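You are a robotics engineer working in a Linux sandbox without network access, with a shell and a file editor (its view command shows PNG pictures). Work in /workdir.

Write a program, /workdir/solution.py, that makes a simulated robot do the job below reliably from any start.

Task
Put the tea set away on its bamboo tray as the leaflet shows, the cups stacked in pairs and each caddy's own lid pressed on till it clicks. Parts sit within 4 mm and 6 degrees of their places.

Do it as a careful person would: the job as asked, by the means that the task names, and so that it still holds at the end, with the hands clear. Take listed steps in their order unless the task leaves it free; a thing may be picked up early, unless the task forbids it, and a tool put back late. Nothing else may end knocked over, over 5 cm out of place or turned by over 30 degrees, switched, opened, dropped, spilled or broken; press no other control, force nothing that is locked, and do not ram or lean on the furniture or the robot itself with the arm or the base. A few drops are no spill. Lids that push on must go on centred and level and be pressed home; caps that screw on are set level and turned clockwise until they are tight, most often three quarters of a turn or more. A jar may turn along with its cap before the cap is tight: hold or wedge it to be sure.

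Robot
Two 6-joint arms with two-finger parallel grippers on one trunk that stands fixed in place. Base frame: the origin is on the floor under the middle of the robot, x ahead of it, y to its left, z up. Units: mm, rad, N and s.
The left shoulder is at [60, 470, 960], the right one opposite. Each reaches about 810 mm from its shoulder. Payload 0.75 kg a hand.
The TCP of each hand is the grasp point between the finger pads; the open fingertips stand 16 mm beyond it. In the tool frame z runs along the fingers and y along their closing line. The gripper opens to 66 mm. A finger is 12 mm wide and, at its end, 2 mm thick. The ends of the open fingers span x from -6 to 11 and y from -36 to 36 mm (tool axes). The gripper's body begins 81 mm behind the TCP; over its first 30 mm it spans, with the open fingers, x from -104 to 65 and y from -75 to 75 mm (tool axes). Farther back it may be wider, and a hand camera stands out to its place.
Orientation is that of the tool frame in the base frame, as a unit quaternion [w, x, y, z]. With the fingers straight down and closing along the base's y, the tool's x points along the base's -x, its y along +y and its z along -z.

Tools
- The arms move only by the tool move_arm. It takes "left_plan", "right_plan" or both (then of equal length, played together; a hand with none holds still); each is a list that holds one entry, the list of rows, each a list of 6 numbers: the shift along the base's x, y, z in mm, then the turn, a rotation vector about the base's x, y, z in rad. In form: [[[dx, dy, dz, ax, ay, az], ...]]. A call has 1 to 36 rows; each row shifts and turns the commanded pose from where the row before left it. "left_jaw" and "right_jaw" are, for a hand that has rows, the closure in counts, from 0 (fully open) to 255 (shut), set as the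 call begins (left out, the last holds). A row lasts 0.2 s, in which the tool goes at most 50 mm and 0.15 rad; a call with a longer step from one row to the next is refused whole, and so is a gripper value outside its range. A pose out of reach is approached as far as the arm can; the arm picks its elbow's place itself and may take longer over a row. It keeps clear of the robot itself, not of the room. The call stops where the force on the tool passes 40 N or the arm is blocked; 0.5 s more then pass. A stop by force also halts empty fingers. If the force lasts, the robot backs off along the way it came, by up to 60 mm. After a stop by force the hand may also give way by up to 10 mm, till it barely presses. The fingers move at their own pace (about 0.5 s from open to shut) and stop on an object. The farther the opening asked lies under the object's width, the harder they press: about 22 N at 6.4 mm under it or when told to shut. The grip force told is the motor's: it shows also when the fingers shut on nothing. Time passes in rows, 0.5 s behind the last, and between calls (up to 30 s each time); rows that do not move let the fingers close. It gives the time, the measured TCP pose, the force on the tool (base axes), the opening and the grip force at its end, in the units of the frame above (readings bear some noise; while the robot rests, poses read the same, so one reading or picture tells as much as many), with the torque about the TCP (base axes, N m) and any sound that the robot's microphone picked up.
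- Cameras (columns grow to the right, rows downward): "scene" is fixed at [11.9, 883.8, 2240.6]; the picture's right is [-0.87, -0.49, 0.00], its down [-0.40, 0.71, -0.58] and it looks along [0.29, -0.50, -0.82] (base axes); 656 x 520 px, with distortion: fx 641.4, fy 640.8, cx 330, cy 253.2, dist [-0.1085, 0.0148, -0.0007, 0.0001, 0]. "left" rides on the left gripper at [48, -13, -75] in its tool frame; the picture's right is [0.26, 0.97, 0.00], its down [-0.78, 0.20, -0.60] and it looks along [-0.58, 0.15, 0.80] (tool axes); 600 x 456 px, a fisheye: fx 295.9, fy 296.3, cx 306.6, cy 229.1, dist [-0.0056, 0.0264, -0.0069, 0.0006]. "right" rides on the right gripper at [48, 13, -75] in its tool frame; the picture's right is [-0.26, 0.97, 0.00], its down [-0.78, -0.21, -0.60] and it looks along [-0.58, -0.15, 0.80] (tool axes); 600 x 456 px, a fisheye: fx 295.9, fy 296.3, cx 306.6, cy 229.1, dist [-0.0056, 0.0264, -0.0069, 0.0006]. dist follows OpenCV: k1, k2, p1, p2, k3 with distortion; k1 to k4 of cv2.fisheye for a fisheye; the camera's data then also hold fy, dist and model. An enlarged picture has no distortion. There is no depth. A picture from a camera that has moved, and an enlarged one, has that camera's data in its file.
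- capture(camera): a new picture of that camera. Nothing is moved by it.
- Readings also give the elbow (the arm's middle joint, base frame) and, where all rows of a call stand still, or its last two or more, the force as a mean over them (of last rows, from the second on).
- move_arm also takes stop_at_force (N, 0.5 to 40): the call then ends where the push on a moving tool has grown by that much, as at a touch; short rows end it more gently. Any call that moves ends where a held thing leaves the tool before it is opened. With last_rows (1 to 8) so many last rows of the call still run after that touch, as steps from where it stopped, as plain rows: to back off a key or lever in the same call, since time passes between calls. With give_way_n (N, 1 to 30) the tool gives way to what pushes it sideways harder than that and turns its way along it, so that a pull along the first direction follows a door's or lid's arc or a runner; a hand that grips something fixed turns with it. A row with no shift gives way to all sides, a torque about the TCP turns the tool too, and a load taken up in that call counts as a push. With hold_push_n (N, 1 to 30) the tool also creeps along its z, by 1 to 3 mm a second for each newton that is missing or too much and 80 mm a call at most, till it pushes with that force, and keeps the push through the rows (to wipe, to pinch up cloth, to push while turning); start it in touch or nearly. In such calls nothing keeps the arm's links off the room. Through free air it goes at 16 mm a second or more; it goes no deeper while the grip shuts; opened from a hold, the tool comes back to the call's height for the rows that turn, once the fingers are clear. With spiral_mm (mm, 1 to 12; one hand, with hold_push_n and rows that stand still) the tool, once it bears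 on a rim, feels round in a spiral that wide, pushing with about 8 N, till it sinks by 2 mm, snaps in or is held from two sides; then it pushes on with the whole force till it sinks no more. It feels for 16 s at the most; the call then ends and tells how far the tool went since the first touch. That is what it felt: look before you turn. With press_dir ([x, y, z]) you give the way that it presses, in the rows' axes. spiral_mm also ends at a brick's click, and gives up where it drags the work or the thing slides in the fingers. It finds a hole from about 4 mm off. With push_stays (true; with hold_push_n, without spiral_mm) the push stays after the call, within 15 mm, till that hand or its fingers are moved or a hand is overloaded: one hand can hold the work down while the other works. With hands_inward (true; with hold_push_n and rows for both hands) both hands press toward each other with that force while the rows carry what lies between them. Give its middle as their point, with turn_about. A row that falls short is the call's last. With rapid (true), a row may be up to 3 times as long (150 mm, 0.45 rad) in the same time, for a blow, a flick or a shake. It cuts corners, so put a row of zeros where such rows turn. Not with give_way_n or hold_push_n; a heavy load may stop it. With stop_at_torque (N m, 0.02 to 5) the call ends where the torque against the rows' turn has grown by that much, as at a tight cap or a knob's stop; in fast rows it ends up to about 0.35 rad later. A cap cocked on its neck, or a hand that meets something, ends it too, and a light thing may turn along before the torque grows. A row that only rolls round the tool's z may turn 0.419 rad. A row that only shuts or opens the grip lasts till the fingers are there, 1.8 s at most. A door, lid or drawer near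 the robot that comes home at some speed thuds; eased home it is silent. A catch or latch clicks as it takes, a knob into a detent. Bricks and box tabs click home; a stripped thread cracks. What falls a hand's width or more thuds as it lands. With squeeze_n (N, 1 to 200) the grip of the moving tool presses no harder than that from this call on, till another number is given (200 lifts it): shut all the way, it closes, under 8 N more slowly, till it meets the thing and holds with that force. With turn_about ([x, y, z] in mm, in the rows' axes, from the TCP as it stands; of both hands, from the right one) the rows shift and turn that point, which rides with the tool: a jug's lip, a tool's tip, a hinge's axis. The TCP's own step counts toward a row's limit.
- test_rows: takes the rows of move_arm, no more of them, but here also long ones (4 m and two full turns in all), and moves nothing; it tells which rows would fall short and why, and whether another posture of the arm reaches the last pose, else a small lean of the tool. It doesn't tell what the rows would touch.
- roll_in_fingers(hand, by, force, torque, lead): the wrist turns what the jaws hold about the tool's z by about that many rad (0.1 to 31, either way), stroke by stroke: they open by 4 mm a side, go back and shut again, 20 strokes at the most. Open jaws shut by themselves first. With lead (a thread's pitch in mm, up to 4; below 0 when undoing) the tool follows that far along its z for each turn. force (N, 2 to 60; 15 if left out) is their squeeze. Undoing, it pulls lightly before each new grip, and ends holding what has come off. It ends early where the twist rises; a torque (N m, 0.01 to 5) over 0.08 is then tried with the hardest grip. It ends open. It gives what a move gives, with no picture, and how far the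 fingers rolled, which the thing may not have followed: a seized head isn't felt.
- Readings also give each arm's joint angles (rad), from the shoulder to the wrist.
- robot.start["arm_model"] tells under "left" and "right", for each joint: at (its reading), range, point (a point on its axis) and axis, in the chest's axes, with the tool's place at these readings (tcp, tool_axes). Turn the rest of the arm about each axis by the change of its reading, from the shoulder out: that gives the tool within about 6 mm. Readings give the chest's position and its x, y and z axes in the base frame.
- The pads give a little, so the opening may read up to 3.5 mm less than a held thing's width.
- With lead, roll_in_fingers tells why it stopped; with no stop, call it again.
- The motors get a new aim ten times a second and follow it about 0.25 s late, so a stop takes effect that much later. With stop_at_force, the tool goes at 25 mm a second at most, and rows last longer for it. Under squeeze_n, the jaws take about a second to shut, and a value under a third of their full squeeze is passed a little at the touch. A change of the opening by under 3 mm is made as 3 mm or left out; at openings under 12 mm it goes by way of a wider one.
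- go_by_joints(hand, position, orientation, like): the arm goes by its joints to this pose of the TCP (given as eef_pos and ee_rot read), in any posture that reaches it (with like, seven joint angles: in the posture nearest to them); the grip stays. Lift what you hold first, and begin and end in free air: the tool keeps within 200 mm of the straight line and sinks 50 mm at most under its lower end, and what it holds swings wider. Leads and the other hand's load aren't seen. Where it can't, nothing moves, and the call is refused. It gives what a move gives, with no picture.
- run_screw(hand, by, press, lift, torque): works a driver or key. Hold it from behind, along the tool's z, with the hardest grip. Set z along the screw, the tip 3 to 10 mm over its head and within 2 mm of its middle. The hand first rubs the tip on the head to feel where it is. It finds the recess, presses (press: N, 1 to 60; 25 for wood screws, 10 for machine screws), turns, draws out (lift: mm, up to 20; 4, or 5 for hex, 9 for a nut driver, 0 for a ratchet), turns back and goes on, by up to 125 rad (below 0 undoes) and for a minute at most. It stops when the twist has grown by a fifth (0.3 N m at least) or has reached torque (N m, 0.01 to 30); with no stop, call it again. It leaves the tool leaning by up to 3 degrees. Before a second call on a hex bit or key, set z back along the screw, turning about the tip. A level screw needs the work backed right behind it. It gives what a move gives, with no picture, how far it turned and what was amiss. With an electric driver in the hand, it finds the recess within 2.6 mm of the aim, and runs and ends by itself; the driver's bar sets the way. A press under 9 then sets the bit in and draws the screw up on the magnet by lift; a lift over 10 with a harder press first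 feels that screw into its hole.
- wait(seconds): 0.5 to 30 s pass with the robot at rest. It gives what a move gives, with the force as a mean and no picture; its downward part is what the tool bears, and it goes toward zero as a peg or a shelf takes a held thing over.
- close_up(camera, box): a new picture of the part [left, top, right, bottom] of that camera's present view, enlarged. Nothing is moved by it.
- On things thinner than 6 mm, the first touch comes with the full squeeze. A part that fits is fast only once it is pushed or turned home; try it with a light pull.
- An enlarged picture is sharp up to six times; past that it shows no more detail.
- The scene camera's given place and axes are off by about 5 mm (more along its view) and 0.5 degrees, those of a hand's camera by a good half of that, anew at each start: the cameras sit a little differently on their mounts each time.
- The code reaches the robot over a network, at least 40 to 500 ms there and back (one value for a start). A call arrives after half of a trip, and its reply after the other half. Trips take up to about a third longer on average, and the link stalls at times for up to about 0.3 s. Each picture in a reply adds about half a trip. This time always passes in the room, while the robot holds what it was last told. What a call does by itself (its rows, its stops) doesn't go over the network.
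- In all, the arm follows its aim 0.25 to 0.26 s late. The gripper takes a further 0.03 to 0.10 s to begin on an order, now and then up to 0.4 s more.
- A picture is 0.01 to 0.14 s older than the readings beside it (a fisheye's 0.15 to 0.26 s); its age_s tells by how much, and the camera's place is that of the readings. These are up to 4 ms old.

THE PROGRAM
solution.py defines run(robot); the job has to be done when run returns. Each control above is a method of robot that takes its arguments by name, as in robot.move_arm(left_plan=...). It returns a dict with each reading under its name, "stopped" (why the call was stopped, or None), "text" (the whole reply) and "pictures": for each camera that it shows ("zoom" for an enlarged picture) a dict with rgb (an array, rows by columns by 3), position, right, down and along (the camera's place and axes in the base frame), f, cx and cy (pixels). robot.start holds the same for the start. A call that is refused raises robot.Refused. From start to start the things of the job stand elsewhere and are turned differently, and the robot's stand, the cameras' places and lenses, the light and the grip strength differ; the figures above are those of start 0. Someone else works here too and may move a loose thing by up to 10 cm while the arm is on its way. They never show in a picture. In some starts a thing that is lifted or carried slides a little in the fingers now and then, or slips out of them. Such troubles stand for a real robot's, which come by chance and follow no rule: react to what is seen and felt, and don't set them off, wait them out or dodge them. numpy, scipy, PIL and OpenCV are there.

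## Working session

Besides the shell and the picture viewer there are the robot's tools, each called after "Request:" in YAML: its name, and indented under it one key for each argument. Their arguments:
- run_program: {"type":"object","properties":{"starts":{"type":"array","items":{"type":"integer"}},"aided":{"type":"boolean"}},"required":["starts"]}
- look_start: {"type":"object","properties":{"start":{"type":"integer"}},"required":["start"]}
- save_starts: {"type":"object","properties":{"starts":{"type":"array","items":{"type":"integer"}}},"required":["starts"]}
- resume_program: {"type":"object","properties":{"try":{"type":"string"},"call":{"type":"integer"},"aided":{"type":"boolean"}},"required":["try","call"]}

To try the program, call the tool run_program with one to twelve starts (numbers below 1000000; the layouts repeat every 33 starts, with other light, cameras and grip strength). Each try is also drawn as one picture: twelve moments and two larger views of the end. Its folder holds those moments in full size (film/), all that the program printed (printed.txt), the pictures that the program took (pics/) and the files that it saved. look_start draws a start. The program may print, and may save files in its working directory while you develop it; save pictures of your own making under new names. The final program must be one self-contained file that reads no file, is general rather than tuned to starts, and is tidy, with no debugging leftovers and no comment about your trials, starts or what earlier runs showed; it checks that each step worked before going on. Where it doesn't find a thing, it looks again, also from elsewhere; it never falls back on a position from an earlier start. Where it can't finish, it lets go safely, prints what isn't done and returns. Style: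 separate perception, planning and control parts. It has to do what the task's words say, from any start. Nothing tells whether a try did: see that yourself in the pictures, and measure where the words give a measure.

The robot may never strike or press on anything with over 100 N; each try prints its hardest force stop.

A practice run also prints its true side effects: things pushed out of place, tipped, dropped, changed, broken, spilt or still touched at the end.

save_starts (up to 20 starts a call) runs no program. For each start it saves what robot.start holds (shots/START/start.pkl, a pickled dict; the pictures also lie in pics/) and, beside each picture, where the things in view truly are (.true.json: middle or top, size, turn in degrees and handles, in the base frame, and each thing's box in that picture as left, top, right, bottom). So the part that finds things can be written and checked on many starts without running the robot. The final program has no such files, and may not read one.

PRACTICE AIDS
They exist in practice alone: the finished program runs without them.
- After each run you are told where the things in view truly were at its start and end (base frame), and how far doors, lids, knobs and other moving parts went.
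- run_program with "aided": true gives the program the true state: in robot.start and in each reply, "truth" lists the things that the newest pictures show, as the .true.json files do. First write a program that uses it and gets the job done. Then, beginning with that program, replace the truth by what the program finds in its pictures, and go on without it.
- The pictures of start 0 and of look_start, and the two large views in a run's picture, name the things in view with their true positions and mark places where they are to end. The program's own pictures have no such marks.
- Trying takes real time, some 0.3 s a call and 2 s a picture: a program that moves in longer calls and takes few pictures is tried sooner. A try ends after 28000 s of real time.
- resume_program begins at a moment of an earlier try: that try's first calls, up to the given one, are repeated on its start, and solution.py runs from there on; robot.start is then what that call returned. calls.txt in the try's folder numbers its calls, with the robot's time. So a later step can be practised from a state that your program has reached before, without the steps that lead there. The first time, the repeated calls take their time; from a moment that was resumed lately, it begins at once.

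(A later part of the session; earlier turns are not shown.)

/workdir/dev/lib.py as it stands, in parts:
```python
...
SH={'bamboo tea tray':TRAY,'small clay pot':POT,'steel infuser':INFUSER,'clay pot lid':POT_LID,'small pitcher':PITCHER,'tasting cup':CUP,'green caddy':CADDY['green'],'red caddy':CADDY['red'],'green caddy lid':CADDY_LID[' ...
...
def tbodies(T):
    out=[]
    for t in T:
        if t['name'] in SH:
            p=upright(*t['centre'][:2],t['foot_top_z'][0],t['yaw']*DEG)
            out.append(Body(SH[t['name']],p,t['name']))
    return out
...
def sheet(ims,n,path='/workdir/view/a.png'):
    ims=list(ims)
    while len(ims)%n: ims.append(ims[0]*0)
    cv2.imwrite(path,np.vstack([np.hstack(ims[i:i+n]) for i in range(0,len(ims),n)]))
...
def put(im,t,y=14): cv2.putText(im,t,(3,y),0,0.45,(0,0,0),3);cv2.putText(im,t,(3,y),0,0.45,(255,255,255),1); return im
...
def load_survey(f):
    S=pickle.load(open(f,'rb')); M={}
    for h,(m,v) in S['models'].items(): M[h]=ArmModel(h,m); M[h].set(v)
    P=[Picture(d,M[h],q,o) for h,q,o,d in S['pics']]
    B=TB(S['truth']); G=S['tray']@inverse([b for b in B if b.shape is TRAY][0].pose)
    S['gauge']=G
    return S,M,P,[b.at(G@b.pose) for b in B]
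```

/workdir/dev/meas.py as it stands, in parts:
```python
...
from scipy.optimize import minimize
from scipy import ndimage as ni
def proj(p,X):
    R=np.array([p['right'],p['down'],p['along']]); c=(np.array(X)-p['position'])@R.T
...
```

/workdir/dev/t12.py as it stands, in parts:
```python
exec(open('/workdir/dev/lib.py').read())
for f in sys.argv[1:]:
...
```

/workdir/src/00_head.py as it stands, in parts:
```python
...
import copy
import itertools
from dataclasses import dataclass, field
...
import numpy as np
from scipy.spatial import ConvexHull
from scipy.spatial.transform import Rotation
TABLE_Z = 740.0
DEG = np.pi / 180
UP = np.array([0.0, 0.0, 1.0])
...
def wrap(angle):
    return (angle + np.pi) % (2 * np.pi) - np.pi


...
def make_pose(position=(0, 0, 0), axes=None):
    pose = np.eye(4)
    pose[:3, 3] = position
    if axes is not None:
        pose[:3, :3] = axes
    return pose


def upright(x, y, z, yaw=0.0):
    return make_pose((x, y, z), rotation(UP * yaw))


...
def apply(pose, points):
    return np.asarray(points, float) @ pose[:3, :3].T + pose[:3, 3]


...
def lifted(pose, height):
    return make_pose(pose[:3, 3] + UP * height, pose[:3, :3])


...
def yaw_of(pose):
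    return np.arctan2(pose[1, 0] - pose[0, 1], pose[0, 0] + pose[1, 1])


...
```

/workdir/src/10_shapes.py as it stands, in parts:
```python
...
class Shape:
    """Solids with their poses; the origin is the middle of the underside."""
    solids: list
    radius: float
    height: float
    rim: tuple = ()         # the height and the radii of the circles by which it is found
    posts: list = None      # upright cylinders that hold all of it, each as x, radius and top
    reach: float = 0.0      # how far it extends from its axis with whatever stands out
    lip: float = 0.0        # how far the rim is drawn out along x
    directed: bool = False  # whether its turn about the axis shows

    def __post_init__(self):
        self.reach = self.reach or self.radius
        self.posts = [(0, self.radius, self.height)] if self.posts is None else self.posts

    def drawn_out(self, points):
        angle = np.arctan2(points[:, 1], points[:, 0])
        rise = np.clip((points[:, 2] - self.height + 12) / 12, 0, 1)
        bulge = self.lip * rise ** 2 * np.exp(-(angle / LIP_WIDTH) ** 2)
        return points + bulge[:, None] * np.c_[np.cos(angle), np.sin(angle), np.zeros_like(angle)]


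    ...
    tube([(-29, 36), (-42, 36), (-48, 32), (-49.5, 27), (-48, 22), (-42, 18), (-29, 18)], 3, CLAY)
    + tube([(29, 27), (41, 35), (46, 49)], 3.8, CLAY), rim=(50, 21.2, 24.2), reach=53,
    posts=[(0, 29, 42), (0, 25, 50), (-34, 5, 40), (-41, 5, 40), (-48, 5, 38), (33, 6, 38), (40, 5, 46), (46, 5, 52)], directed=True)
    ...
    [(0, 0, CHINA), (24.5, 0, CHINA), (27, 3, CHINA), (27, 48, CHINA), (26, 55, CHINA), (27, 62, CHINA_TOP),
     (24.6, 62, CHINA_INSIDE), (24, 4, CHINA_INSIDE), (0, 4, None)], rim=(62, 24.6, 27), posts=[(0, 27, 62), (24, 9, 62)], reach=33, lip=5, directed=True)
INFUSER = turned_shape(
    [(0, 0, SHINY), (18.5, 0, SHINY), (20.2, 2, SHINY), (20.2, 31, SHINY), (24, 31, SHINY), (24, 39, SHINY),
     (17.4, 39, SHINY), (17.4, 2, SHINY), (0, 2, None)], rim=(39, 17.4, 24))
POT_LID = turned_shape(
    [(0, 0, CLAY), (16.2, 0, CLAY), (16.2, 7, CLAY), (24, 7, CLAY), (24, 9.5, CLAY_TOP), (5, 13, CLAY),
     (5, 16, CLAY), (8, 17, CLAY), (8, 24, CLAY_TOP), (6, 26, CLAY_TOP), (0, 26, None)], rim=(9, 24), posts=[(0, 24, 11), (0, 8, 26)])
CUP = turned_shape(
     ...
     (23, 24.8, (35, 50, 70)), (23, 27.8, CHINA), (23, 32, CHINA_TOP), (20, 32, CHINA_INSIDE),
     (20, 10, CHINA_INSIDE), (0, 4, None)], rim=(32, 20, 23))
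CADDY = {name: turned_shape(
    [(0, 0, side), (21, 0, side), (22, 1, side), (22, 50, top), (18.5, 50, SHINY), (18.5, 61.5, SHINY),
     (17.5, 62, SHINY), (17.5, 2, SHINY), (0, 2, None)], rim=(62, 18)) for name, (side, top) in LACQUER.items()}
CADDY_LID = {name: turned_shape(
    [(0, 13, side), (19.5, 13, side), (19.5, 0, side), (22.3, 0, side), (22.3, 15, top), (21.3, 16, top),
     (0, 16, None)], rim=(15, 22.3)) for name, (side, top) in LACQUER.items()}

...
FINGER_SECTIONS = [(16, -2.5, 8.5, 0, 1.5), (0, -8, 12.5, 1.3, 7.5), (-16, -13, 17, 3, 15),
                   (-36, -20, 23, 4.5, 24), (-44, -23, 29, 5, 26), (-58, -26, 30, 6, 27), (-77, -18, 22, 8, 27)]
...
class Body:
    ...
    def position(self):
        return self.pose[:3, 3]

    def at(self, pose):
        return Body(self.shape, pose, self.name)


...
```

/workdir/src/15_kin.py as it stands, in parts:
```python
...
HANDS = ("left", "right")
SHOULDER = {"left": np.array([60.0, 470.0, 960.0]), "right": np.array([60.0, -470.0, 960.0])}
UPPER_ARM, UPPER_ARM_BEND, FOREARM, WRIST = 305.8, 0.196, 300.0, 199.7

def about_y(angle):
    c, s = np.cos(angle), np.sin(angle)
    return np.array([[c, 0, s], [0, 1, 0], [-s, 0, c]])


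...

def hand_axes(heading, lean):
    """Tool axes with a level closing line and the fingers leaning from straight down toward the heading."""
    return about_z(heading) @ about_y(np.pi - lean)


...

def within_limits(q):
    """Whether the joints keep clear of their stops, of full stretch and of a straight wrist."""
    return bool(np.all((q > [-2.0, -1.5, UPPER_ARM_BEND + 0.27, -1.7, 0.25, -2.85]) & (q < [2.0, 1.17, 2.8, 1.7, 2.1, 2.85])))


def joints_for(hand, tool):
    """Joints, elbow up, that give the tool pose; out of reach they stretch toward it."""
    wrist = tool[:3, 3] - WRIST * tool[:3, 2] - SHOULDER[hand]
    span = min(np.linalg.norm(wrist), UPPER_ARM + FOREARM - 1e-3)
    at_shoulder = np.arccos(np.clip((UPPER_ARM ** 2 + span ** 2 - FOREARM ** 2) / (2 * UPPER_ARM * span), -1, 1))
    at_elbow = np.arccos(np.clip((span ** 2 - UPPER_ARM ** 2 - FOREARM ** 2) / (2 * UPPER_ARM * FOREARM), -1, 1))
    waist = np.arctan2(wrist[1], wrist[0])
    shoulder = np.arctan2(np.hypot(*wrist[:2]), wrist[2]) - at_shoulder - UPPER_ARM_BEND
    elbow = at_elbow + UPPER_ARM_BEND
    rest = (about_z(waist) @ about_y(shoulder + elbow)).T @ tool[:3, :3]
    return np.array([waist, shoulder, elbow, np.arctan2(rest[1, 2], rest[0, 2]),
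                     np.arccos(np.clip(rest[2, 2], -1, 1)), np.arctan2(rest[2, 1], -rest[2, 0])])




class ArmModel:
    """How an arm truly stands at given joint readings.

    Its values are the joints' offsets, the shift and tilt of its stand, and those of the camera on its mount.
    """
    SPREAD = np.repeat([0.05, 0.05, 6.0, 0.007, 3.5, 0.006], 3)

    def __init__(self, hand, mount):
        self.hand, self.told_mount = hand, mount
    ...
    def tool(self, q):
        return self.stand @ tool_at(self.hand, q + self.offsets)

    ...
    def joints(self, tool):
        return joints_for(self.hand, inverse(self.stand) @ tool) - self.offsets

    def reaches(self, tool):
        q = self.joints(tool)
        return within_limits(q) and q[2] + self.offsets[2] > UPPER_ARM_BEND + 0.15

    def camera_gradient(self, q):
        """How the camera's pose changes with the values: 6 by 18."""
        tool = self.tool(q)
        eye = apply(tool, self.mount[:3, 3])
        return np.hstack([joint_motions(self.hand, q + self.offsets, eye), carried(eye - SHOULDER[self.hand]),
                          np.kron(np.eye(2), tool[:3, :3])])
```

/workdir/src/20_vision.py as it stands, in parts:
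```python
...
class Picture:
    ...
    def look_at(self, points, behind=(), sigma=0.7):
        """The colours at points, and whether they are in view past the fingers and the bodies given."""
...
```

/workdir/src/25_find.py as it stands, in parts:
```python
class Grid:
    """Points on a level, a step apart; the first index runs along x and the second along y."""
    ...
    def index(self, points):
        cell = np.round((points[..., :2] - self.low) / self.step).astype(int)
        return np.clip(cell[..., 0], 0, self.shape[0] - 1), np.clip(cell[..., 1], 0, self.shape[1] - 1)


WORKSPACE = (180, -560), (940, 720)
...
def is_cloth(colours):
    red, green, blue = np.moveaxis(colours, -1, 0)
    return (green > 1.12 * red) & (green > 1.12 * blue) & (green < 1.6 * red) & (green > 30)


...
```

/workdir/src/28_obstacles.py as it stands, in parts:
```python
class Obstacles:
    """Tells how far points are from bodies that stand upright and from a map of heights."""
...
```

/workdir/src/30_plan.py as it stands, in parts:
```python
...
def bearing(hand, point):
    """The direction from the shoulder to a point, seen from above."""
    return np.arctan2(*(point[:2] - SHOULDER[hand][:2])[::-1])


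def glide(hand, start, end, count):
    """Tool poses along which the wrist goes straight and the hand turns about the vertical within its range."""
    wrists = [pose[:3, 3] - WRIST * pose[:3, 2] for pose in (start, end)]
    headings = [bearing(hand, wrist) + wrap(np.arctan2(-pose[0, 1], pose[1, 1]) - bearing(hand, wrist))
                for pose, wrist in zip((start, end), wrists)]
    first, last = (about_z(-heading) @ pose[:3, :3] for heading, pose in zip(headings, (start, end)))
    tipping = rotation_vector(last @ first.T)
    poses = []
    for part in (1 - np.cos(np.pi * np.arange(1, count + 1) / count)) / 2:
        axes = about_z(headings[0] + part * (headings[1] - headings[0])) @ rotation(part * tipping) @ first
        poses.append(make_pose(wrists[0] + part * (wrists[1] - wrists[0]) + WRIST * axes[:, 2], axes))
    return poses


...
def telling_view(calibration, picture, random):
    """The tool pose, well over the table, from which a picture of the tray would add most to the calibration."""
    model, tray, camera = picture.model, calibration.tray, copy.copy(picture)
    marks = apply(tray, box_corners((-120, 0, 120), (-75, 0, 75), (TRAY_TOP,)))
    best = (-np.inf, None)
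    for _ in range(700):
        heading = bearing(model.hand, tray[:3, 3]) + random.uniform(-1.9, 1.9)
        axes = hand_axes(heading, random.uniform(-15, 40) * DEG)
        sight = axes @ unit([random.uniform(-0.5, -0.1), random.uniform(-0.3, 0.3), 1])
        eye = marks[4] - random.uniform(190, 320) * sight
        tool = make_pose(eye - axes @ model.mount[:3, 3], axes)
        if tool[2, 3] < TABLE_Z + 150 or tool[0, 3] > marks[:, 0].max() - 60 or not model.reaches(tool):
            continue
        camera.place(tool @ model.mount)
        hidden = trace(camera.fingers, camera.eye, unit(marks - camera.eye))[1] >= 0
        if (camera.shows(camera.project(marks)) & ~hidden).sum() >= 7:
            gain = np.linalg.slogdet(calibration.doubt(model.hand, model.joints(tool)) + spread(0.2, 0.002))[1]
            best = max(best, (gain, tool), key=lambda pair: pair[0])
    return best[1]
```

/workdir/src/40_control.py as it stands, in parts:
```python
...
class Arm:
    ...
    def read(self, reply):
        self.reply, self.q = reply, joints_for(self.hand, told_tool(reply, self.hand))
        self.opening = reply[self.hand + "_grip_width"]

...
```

```bash
cd /workdir && python3 - <<'E'
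p='/workdir/src/15_kin.py'; s=open(p).read()
a=s.index('def about_y'); b=s.index('def hand_axes')
s=s[:a]+'''def about(axis, angle):
    """Rotations about the axis with this index, by one angle or an array of them."""
    first, second = (axis + 1) % 3, (axis + 2) % 3
    matrix = np.zeros((*np.shape(angle), 3, 3))
    matrix[..., axis, axis] = 1
    matrix[..., first, first] = matrix[..., second, second] = np.cos(angle)
    matrix[..., second, first], matrix[..., first, second] = np.sin(angle), -np.sin(angle)
    return matrix


def about_y(angle):
    return about(1, angle)


def about_z(angle):
    return about(2, angle)


'''+s[b:]
a=s.index('def within_limits'); b=s.index('class ArmModel')
s=s[:a]+'''def joints_for(hand, tool):
    """Joints, elbow up, that give a tool pose or an array of them; out of reach they stretch toward it."""
    x, y, z = np.moveaxis(tool[..., :3, 3] - WRIST * tool[..., :3, 2] - SHOULDER[hand], -1, 0)
    span = np.minimum(np.sqrt(x * x + y * y + z * z), UPPER_ARM + FOREARM - 1e-3)
    at_shoulder = np.arccos(np.clip((UPPER_ARM ** 2 + span ** 2 - FOREARM ** 2) / (2 * UPPER_ARM * span), -1, 1))
    at_elbow = np.arccos(np.clip((span ** 2 - UPPER_ARM ** 2 - FOREARM ** 2) / (2 * UPPER_ARM * FOREARM), -1, 1))
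    waist, shoulder = np.arctan2(y, x), np.arctan2(np.hypot(x, y), z) - at_shoulder - UPPER_ARM_BEND
    elbow = at_elbow + UPPER_ARM_BEND
    rest = about_y(-shoulder - elbow) @ about_z(-waist) @ tool[..., :3, :3]
    return np.stack([waist, shoulder, elbow, np.arctan2(rest[..., 1, 2], rest[..., 0, 2]),
                     np.arccos(np.clip(rest[..., 2, 2], -1, 1)), np.arctan2(rest[..., 2, 1], -rest[..., 2, 0])], -1)


'''+s[b:]
a=s.index('    def reaches'); b=s.index('    def camera_gradient')
s=s[:a]+'''    def leeway(self, tool):
        """By how much the joints keep clear of their stops, of full stretch and of a straight wrist; negative if not."""
        q = self.joints(tool)
        low = [-2.0, -1.5, UPPER_ARM_BEND + max(0.25, 0.2 - self.offsets[2]), -1.7, 0.25, -2.85]
        return np.minimum(q - low, [2.0, 1.17, 2.8, 1.7, 2.1, 2.85] - q).min(-1)

'''+s[b:]
open(p,'w').write(s)

p='/workdir/src/00_head.py'; s=open(p).read()
s=s.replace('''    pose = np.eye(4)
    pose[:3, 3] = position
    if axes is not None:
        pose[:3, :3] = axes
    return pose
''','''    pose = np.tile(np.eye(4), (*np.shape(position)[:-1], 1, 1))
    pose[..., :3, 3] = position
    if axes is not None:
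        pose[..., :3, :3] = axes
    return pose
''')
s=s.replace('''    return np.asarray(points, float) @ pose[:3, :3].T + pose[:3, 3]
''','''    """The points moved by a pose, or by each of an array of poses."""
    shift = pose[:3, 3] if pose.ndim == 2 else pose[..., None, :3, 3]
    return np.asarray(points, float) @ np.swapaxes(pose[..., :3, :3], -1, -2) + shift
''')
s=s.replace("    return make_pose(pose[:3, 3] + UP * height, pose[:3, :3])","    return make_pose(UP * height) @ pose")
s=s.replace("from scipy.spatial import ConvexHull","from scipy import ndimage\nfrom scipy.spatial import ConvexHull")
open(p,'w').write(s)

p='/workdir/src/10_shapes.py'; s=open(p).read()
s=s.replace('''    posts: list = None ''','''    grip: tuple = ()        # how far down the fingers reach on it, its width there and their opening beforehand
    posts: list = None ''')
s=s.replace("rim=(50, 21.2, 24.2),","rim=(50, 21.2, 24.2), grip=(23, 58, 66),")
s=s.replace("rim=(62, 24.6, 27),","rim=(62, 24.6, 27), grip=(36, 54, 66),")
s=s.replace("rim=(39, 17.4, 24)","rim=(39, 17.4, 24), grip=(28, 48, 62)")
s=s.replace("rim=(9, 24),","rim=(9, 24), grip=(14.5, 16, 34),")
s=s.replace("rim=(32, 20, 23)","rim=(32, 20, 23), grip=(18, 46, 60)")
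s=s.replace("rim=(62, 18)","rim=(62, 18), grip=(34, 44, 58)")
s=s.replace("rim=(15, 22.3)","rim=(15, 22.3), grip=(2.5, 44.6, 58)")
open(p,'w').write(s)

p='/workdir/src/30_plan.py'; s=open(p).read()
s=s.replace("or not model.reaches(tool)","or model.leeway(tool) < 0")
s=s.replace('''def glide(hand, start, end, count):
    """Tool poses along which the wrist goes straight and the hand turns about the vertical within its range."""''','''def glide(hand, start, end, count):
    """Tool poses, easing in and out, along which the wrist goes straight and the hand turns within its range."""''')
s=s.replace("    return poses\n","    return np.array(poses)\n")
open(p,'w').write(s)
E
cat > src/27_clutter.py <<'E'
class Clutter:
    """Whatever else stands on the cloth, as heights: a place is free where a picture shows the cloth through it."""
    LEVELS = np.arange(0, 161, 16)
    TALL = 300

    def __init__(self, pictures, known):
        self.grid = grid = Grid(*WORKSPACE, 6)
        points = np.stack([grid.at(TABLE_Z + level) for level in self.LEVELS])
        cloth, other = np.zeros((2, *points.shape[:-1]))
        for picture in pictures:
            colours, seen = picture.look_at(points, known)
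            seen &= np.linalg.norm(grid.xy - picture.eye[:2], axis=-1) < 2.5 * (picture.eye[2] - points[..., 2])
            green = is_cloth(colours)
            cloth, other = cloth + (seen & green), other + (seen & ~green)
        free = cloth > 0.1 * other
        labels, _ = ndimage.label(ndimage.binary_opening(free[0] | (Obstacles(known).clearance(points[0]) < 12)))
        table = labels == np.bincount(labels[free[0] & (labels > 0)]).argmax()
        corners = cv2.boxPoints(cv2.minAreaRect(np.float32(np.argwhere(table & free[0])[:, ::-1])))
        covered = cv2.fillConvexPoly(np.zeros(grid.shape, np.uint8), np.int32(corners.round()), 1)
        self.inland = ndimage.distance_transform_edt(np.pad(covered, 1))[1:-1, 1:-1] * grid.step
        taken = ndimage.binary_opening(~free[0] & (other[0] > 0) & (self.inland > 15), np.ones((2, 2)))
        heights = taken * np.where(free.any(0), self.LEVELS[free.argmax(0)], self.TALL)
        nearest = ndimage.distance_transform_edt(self.inland <= 21, return_indices=True)[1]
        self.heights = heights[tuple(nearest)]
        levels = np.arange(0, self.TALL + 60, grid.step)
        self.distance = ndimage.distance_transform_edt(levels >= self.heights[..., None]) * grid.step

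    def clearance(self, points):
        cells = (points - [*self.grid.low, TABLE_Z]) / self.grid.step
        return ndimage.map_coordinates(self.distance, np.moveaxis(cells, -1, 0), order=1, mode="nearest") - 7
E
cat > src/32_grasp.py <<'E'
PINCH = np.array([3.0, 0.0, 10.0])      # the point between the fingertips, in the tool frame, that a part's axis meets
LEANS = np.array([-20, -10, 0, 10, 15, 20, 25, 30, 35, 40, 45, 50, 55, 60]) * DEG
HEADINGS = np.arange(0, 360, 10) * DEG


@functools.lru_cache(maxsize=None)
def hand_balls(hand, opening):
    """Rows of x, y, z in the tool frame and radius, which together outline the hand."""
    sections = np.array(FINGER_SECTIONS[::-1], float)
    balls = []
    for z in (16, 12, 8, 4, 0, -5, -10, -16, -23, -31, -40, -50, -62):
        x0, x1, y0, y1 = (np.interp(z, sections[:, 0], column) for column in sections.T[1:])
        balls += [(x, side * (opening / 2 + y), z, 0) for side in (1, -1)
                  for x, y in ((x0, y0), (x1, y0), (x0, y1), (x1, y1), ((x0 + x1) / 2, y1))]
    balls += [(x, y, -89, 13) for x in (-10, 12) for y in np.linspace(-66, 66, 9)]
    balls += [(x, -14 if hand == "left" else 14, z, 13) for x, z in ((53, -81), (50, -95), (35, -98))]
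    balls += [(x, y, z, 14) for x in (-100, -83, -66) for y in (-10, 10) for z in (-102, -126)]
    return np.array(balls + [(0, 0, z, 42) for z in (-135, -165, -200)])


def part_balls(shape, in_tool):
    """The outline of a held part's underside, like that of the hand."""
    angles = np.arange(12) * np.pi / 6
    points = [(shape.radius * np.cos(angle), shape.radius * np.sin(angle), 0) for angle in angles] + [(0, 0, 0)]
    points += [(x + np.sign(x) * radius, 0, 14) for x, radius, _ in shape.posts]
    return np.c_[apply(in_tool, points), np.zeros(len(points))]


def room(obstacles, tools, balls):
    """For each tool pose, how far the balls stay from the obstacles; the bulky ones need more."""
    points, bulky = apply(tools, balls[:, :3]), balls[:, 3] > 0
    clearance = np.minimum(obstacles.clearance(points), np.where(bulky, points[..., 2] - TABLE_Z, np.inf))
    return (clearance - balls[:, 3] - 3 * bulky).min(-1)


def grasp_pose(shape, position, heading, lean):
    """The tool pose, or an array of them, that holds a part which stands at the position."""
    axes = hand_axes(heading, lean)
    height = shape.grip[0] + (16 - PINCH[2]) * np.cos(lean) + 5.5 * np.abs(np.sin(lean))
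    return make_pose(position + np.multiply.outer(height, UP) - axes @ PINCH, axes)


def grasp_costs(model, body, obstacles, opening):
    """How awkward it is to hold the body where it stands, by lean and by heading from the body's own x."""
    shape = body.shape
    lean, heading = np.meshgrid(LEANS, HEADINGS, indexing="ij")
    tools = grasp_pose(shape, body.position, heading + yaw_of(body.pose), lean)
    leeway = np.minimum(model.leeway(lifted(tools, -12)), model.leeway(lifted(tools, 65)))
    usable = (leeway > 0) & (~shape.directed | (np.abs(np.sin(heading)) < 0.72) if shape.directed else True)
    costs = np.full(lean.shape, np.inf)
    if usable.any():
        clearance = room(obstacles, tools[usable], hand_balls(model.hand, opening))
        off_line = np.abs(wrap(heading + yaw_of(body.pose) - bearing(model.hand, body.position)))
        ease = ((lean / 0.6) ** 2 + (lean < 0) * 0.3 + 0.5 * np.exp(-leeway.clip(0) / 0.1) + 0.1 * off_line ** 2
                + 0.6 * shape.directed * np.sin(heading) ** 2)
        costs[usable] = np.where(clearance > 1.5, ease[usable] + 5 * np.exp(-clearance.clip(0) / 3), np.inf)
    return costs


@dataclass
class Transfer:
    """A part's way in one hand from where it stands to a goal."""
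    cost: float
    hand: str = None
    lean: float = 0.0
    pick_heading: float = 0.0   # from the part's own x
    goal: np.ndarray = None     # the part's pose there, turned as the hand will hold it


def cheapest_transfer(body, goal, picks, places):
    """The best transfer, from each hand's grasp costs at both ends."""
    best = Transfer(np.inf)
    for hand in HANDS:
        costs = picks[hand][:, :, None] + 1.5 * places[hand][:, None, :]
        if body.shape.directed:
            costs = np.where(np.eye(len(HEADINGS)), costs, np.inf)
        lean, pick, place = np.unravel_index(costs.argmin(), costs.shape)
        if costs.min() < best.cost:
            turned = goal @ upright(0, 0, 0, HEADINGS[place] - HEADINGS[pick])
            best = Transfer(costs.min(), hand, LEANS[lean], HEADINGS[pick], turned)
    return best


RELAY_COST = 3.0


def plan_transfer(models, body, goal, others, clutter, direct=True):
    """The next transfer that brings the body to the goal: straight there, or to a free spot to take it anew."""
    shape, obstacles = body.shape, Obstacles(others, clutter)

    def costs(pose, opening):
        return {hand: grasp_costs(models[hand], body.at(pose), obstacles, opening) for hand in HANDS}

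    picks, places = costs(body.pose, shape.grip[2]), costs(goal, shape.grip[1] + RELEASE)
    best = cheapest_transfer(body, goal, picks, places) if direct else Transfer(np.inf)
    least = RELAY_COST + min(c.min() for c in picks.values()) + 1.5 * min(c.min() for c in places.values())
    if best.cost > least:
        for spot in free_spots(body, obstacles):
            pose = upright(*spot, yaw_of(body.pose))
            there = costs(pose, shape.grip[2])
            for steps in range(len(HEADINGS)) if shape.directed else [0]:
                turned = pose @ upright(0, 0, 0, HEADINGS[steps])
                shifted = {hand: np.roll(c, -steps, 1) + 0.6 * shape.directed * np.sin(HEADINGS) ** 2
                           for hand, c in there.items()}
                first = cheapest_transfer(body, turned, picks, shifted)
                first.cost += (RELAY_COST + cheapest_transfer(body, goal, shifted, places).cost
                               + np.linalg.norm(spot - body.position) / 1000)
                best = min(best, first, key=lambda transfer: transfer.cost)
    return best


RELEASE = 9.0     # by how much the fingers open to let go


def free_spots(body, obstacles):
    """Places on the cloth, a hand's width apart, with room to set the body down."""
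    clutter = obstacles.clutter
    points = clutter.grid.at(TABLE_Z + 5)
    spare = np.minimum(obstacles.clearance(points) - body.shape.reach, 3 * (clutter.inland - body.shape.radius - 4))
    spots = []
    while spare.max() > 8 and len(spots) < 60:
        spot = clutter.grid.xy.reshape(-1, 2)[spare.argmax()]
        spare[np.linalg.norm(clutter.grid.xy - spot, axis=-1) < 55] = 0
        spots.append(np.r_[spot, TABLE_Z])
    return spots
E
sed -i 's/^import itertools/import functools\nimport itertools/' src/00_head.py
cat > dev/t13.py <<'E'
exec(open('/workdir/dev/lib.py').read())
ims=[]
for f in sys.argv[1:]:
    S,M,P,B=load_survey(f); t=time.time()
    C=Clutter(P,B); print('%.1fs'%(time.time()-t))
    im=cv2.applyColorMap(np.uint8(np.minimum(C.heights,170)*1.5),cv2.COLORMAP_JET); im[(C.heights==0)]=(90,140,90); im[(C.inland==0)&(C.heights==0)]=60
    im[Obstacles(B).clearance(C.grid.at(745))<0]=255
    for t in S['truth']:
        if t['name'] not in SH: i,j=C.grid.index(apply(S['gauge'],t['centre'])); im[i,j]=(255,0,255); print(t['name'],t['foot_top_z'][1]-740,C.heights[i-2:i+3,j-2:j+3].max(),end='; ')
    ims.append(put(cv2.resize(im[::-1,::-1],None,fx=3,fy=3,interpolation=cv2.INTER_NEAREST),f))
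sheet(ims,3)
E
python3 dev/t13.py runs/01[01]_*/survey.pkl
```

```text
1.9s
leaflet 265.0 300; battery candle 70.0 0; candle cup 34.0 64; lantern roof 64.0 80; gourd finial 38.0 48; 2.2s
leaflet 265.0 300; battery candle 70.0 0; lantern roof 64.0 80; candle cup 34.0 64; gourd finial 38.0 48; 1.8s
battery candle 70.0 0; leaflet 265.0 300; lantern roof 64.0 80; candle cup 34.0 64; gourd finial 38.0 48; 1.8s
leaflet 265.0 300; battery candle 70.0 0; lantern roof 64.0 80; candle cup 34.0 64; gourd finial 38.0 48; 2.7s
battery candle 70.0 0; candle cup 34.0 64; lantern roof 64.0 80; gourd finial 38.0 48; leaflet 265.0 300; 2.9s
leaflet 265.0 300; battery candle 70.0 96; lantern roof 64.0 80; candle cup 34.0 96; gourd finial 38.0 0; 2.2s
battery candle 70.0 0; leaflet 265.0 300; candle cup 34.0 80; lantern roof 64.0 80; gourd finial 38.0 48; drip pan 12.0 80; 2.2s
leaflet 265.0 300; battery candle 70.0 0; lantern roof 64.0 80; candle cup 34.0 80; gourd finial 38.0 48; 
```

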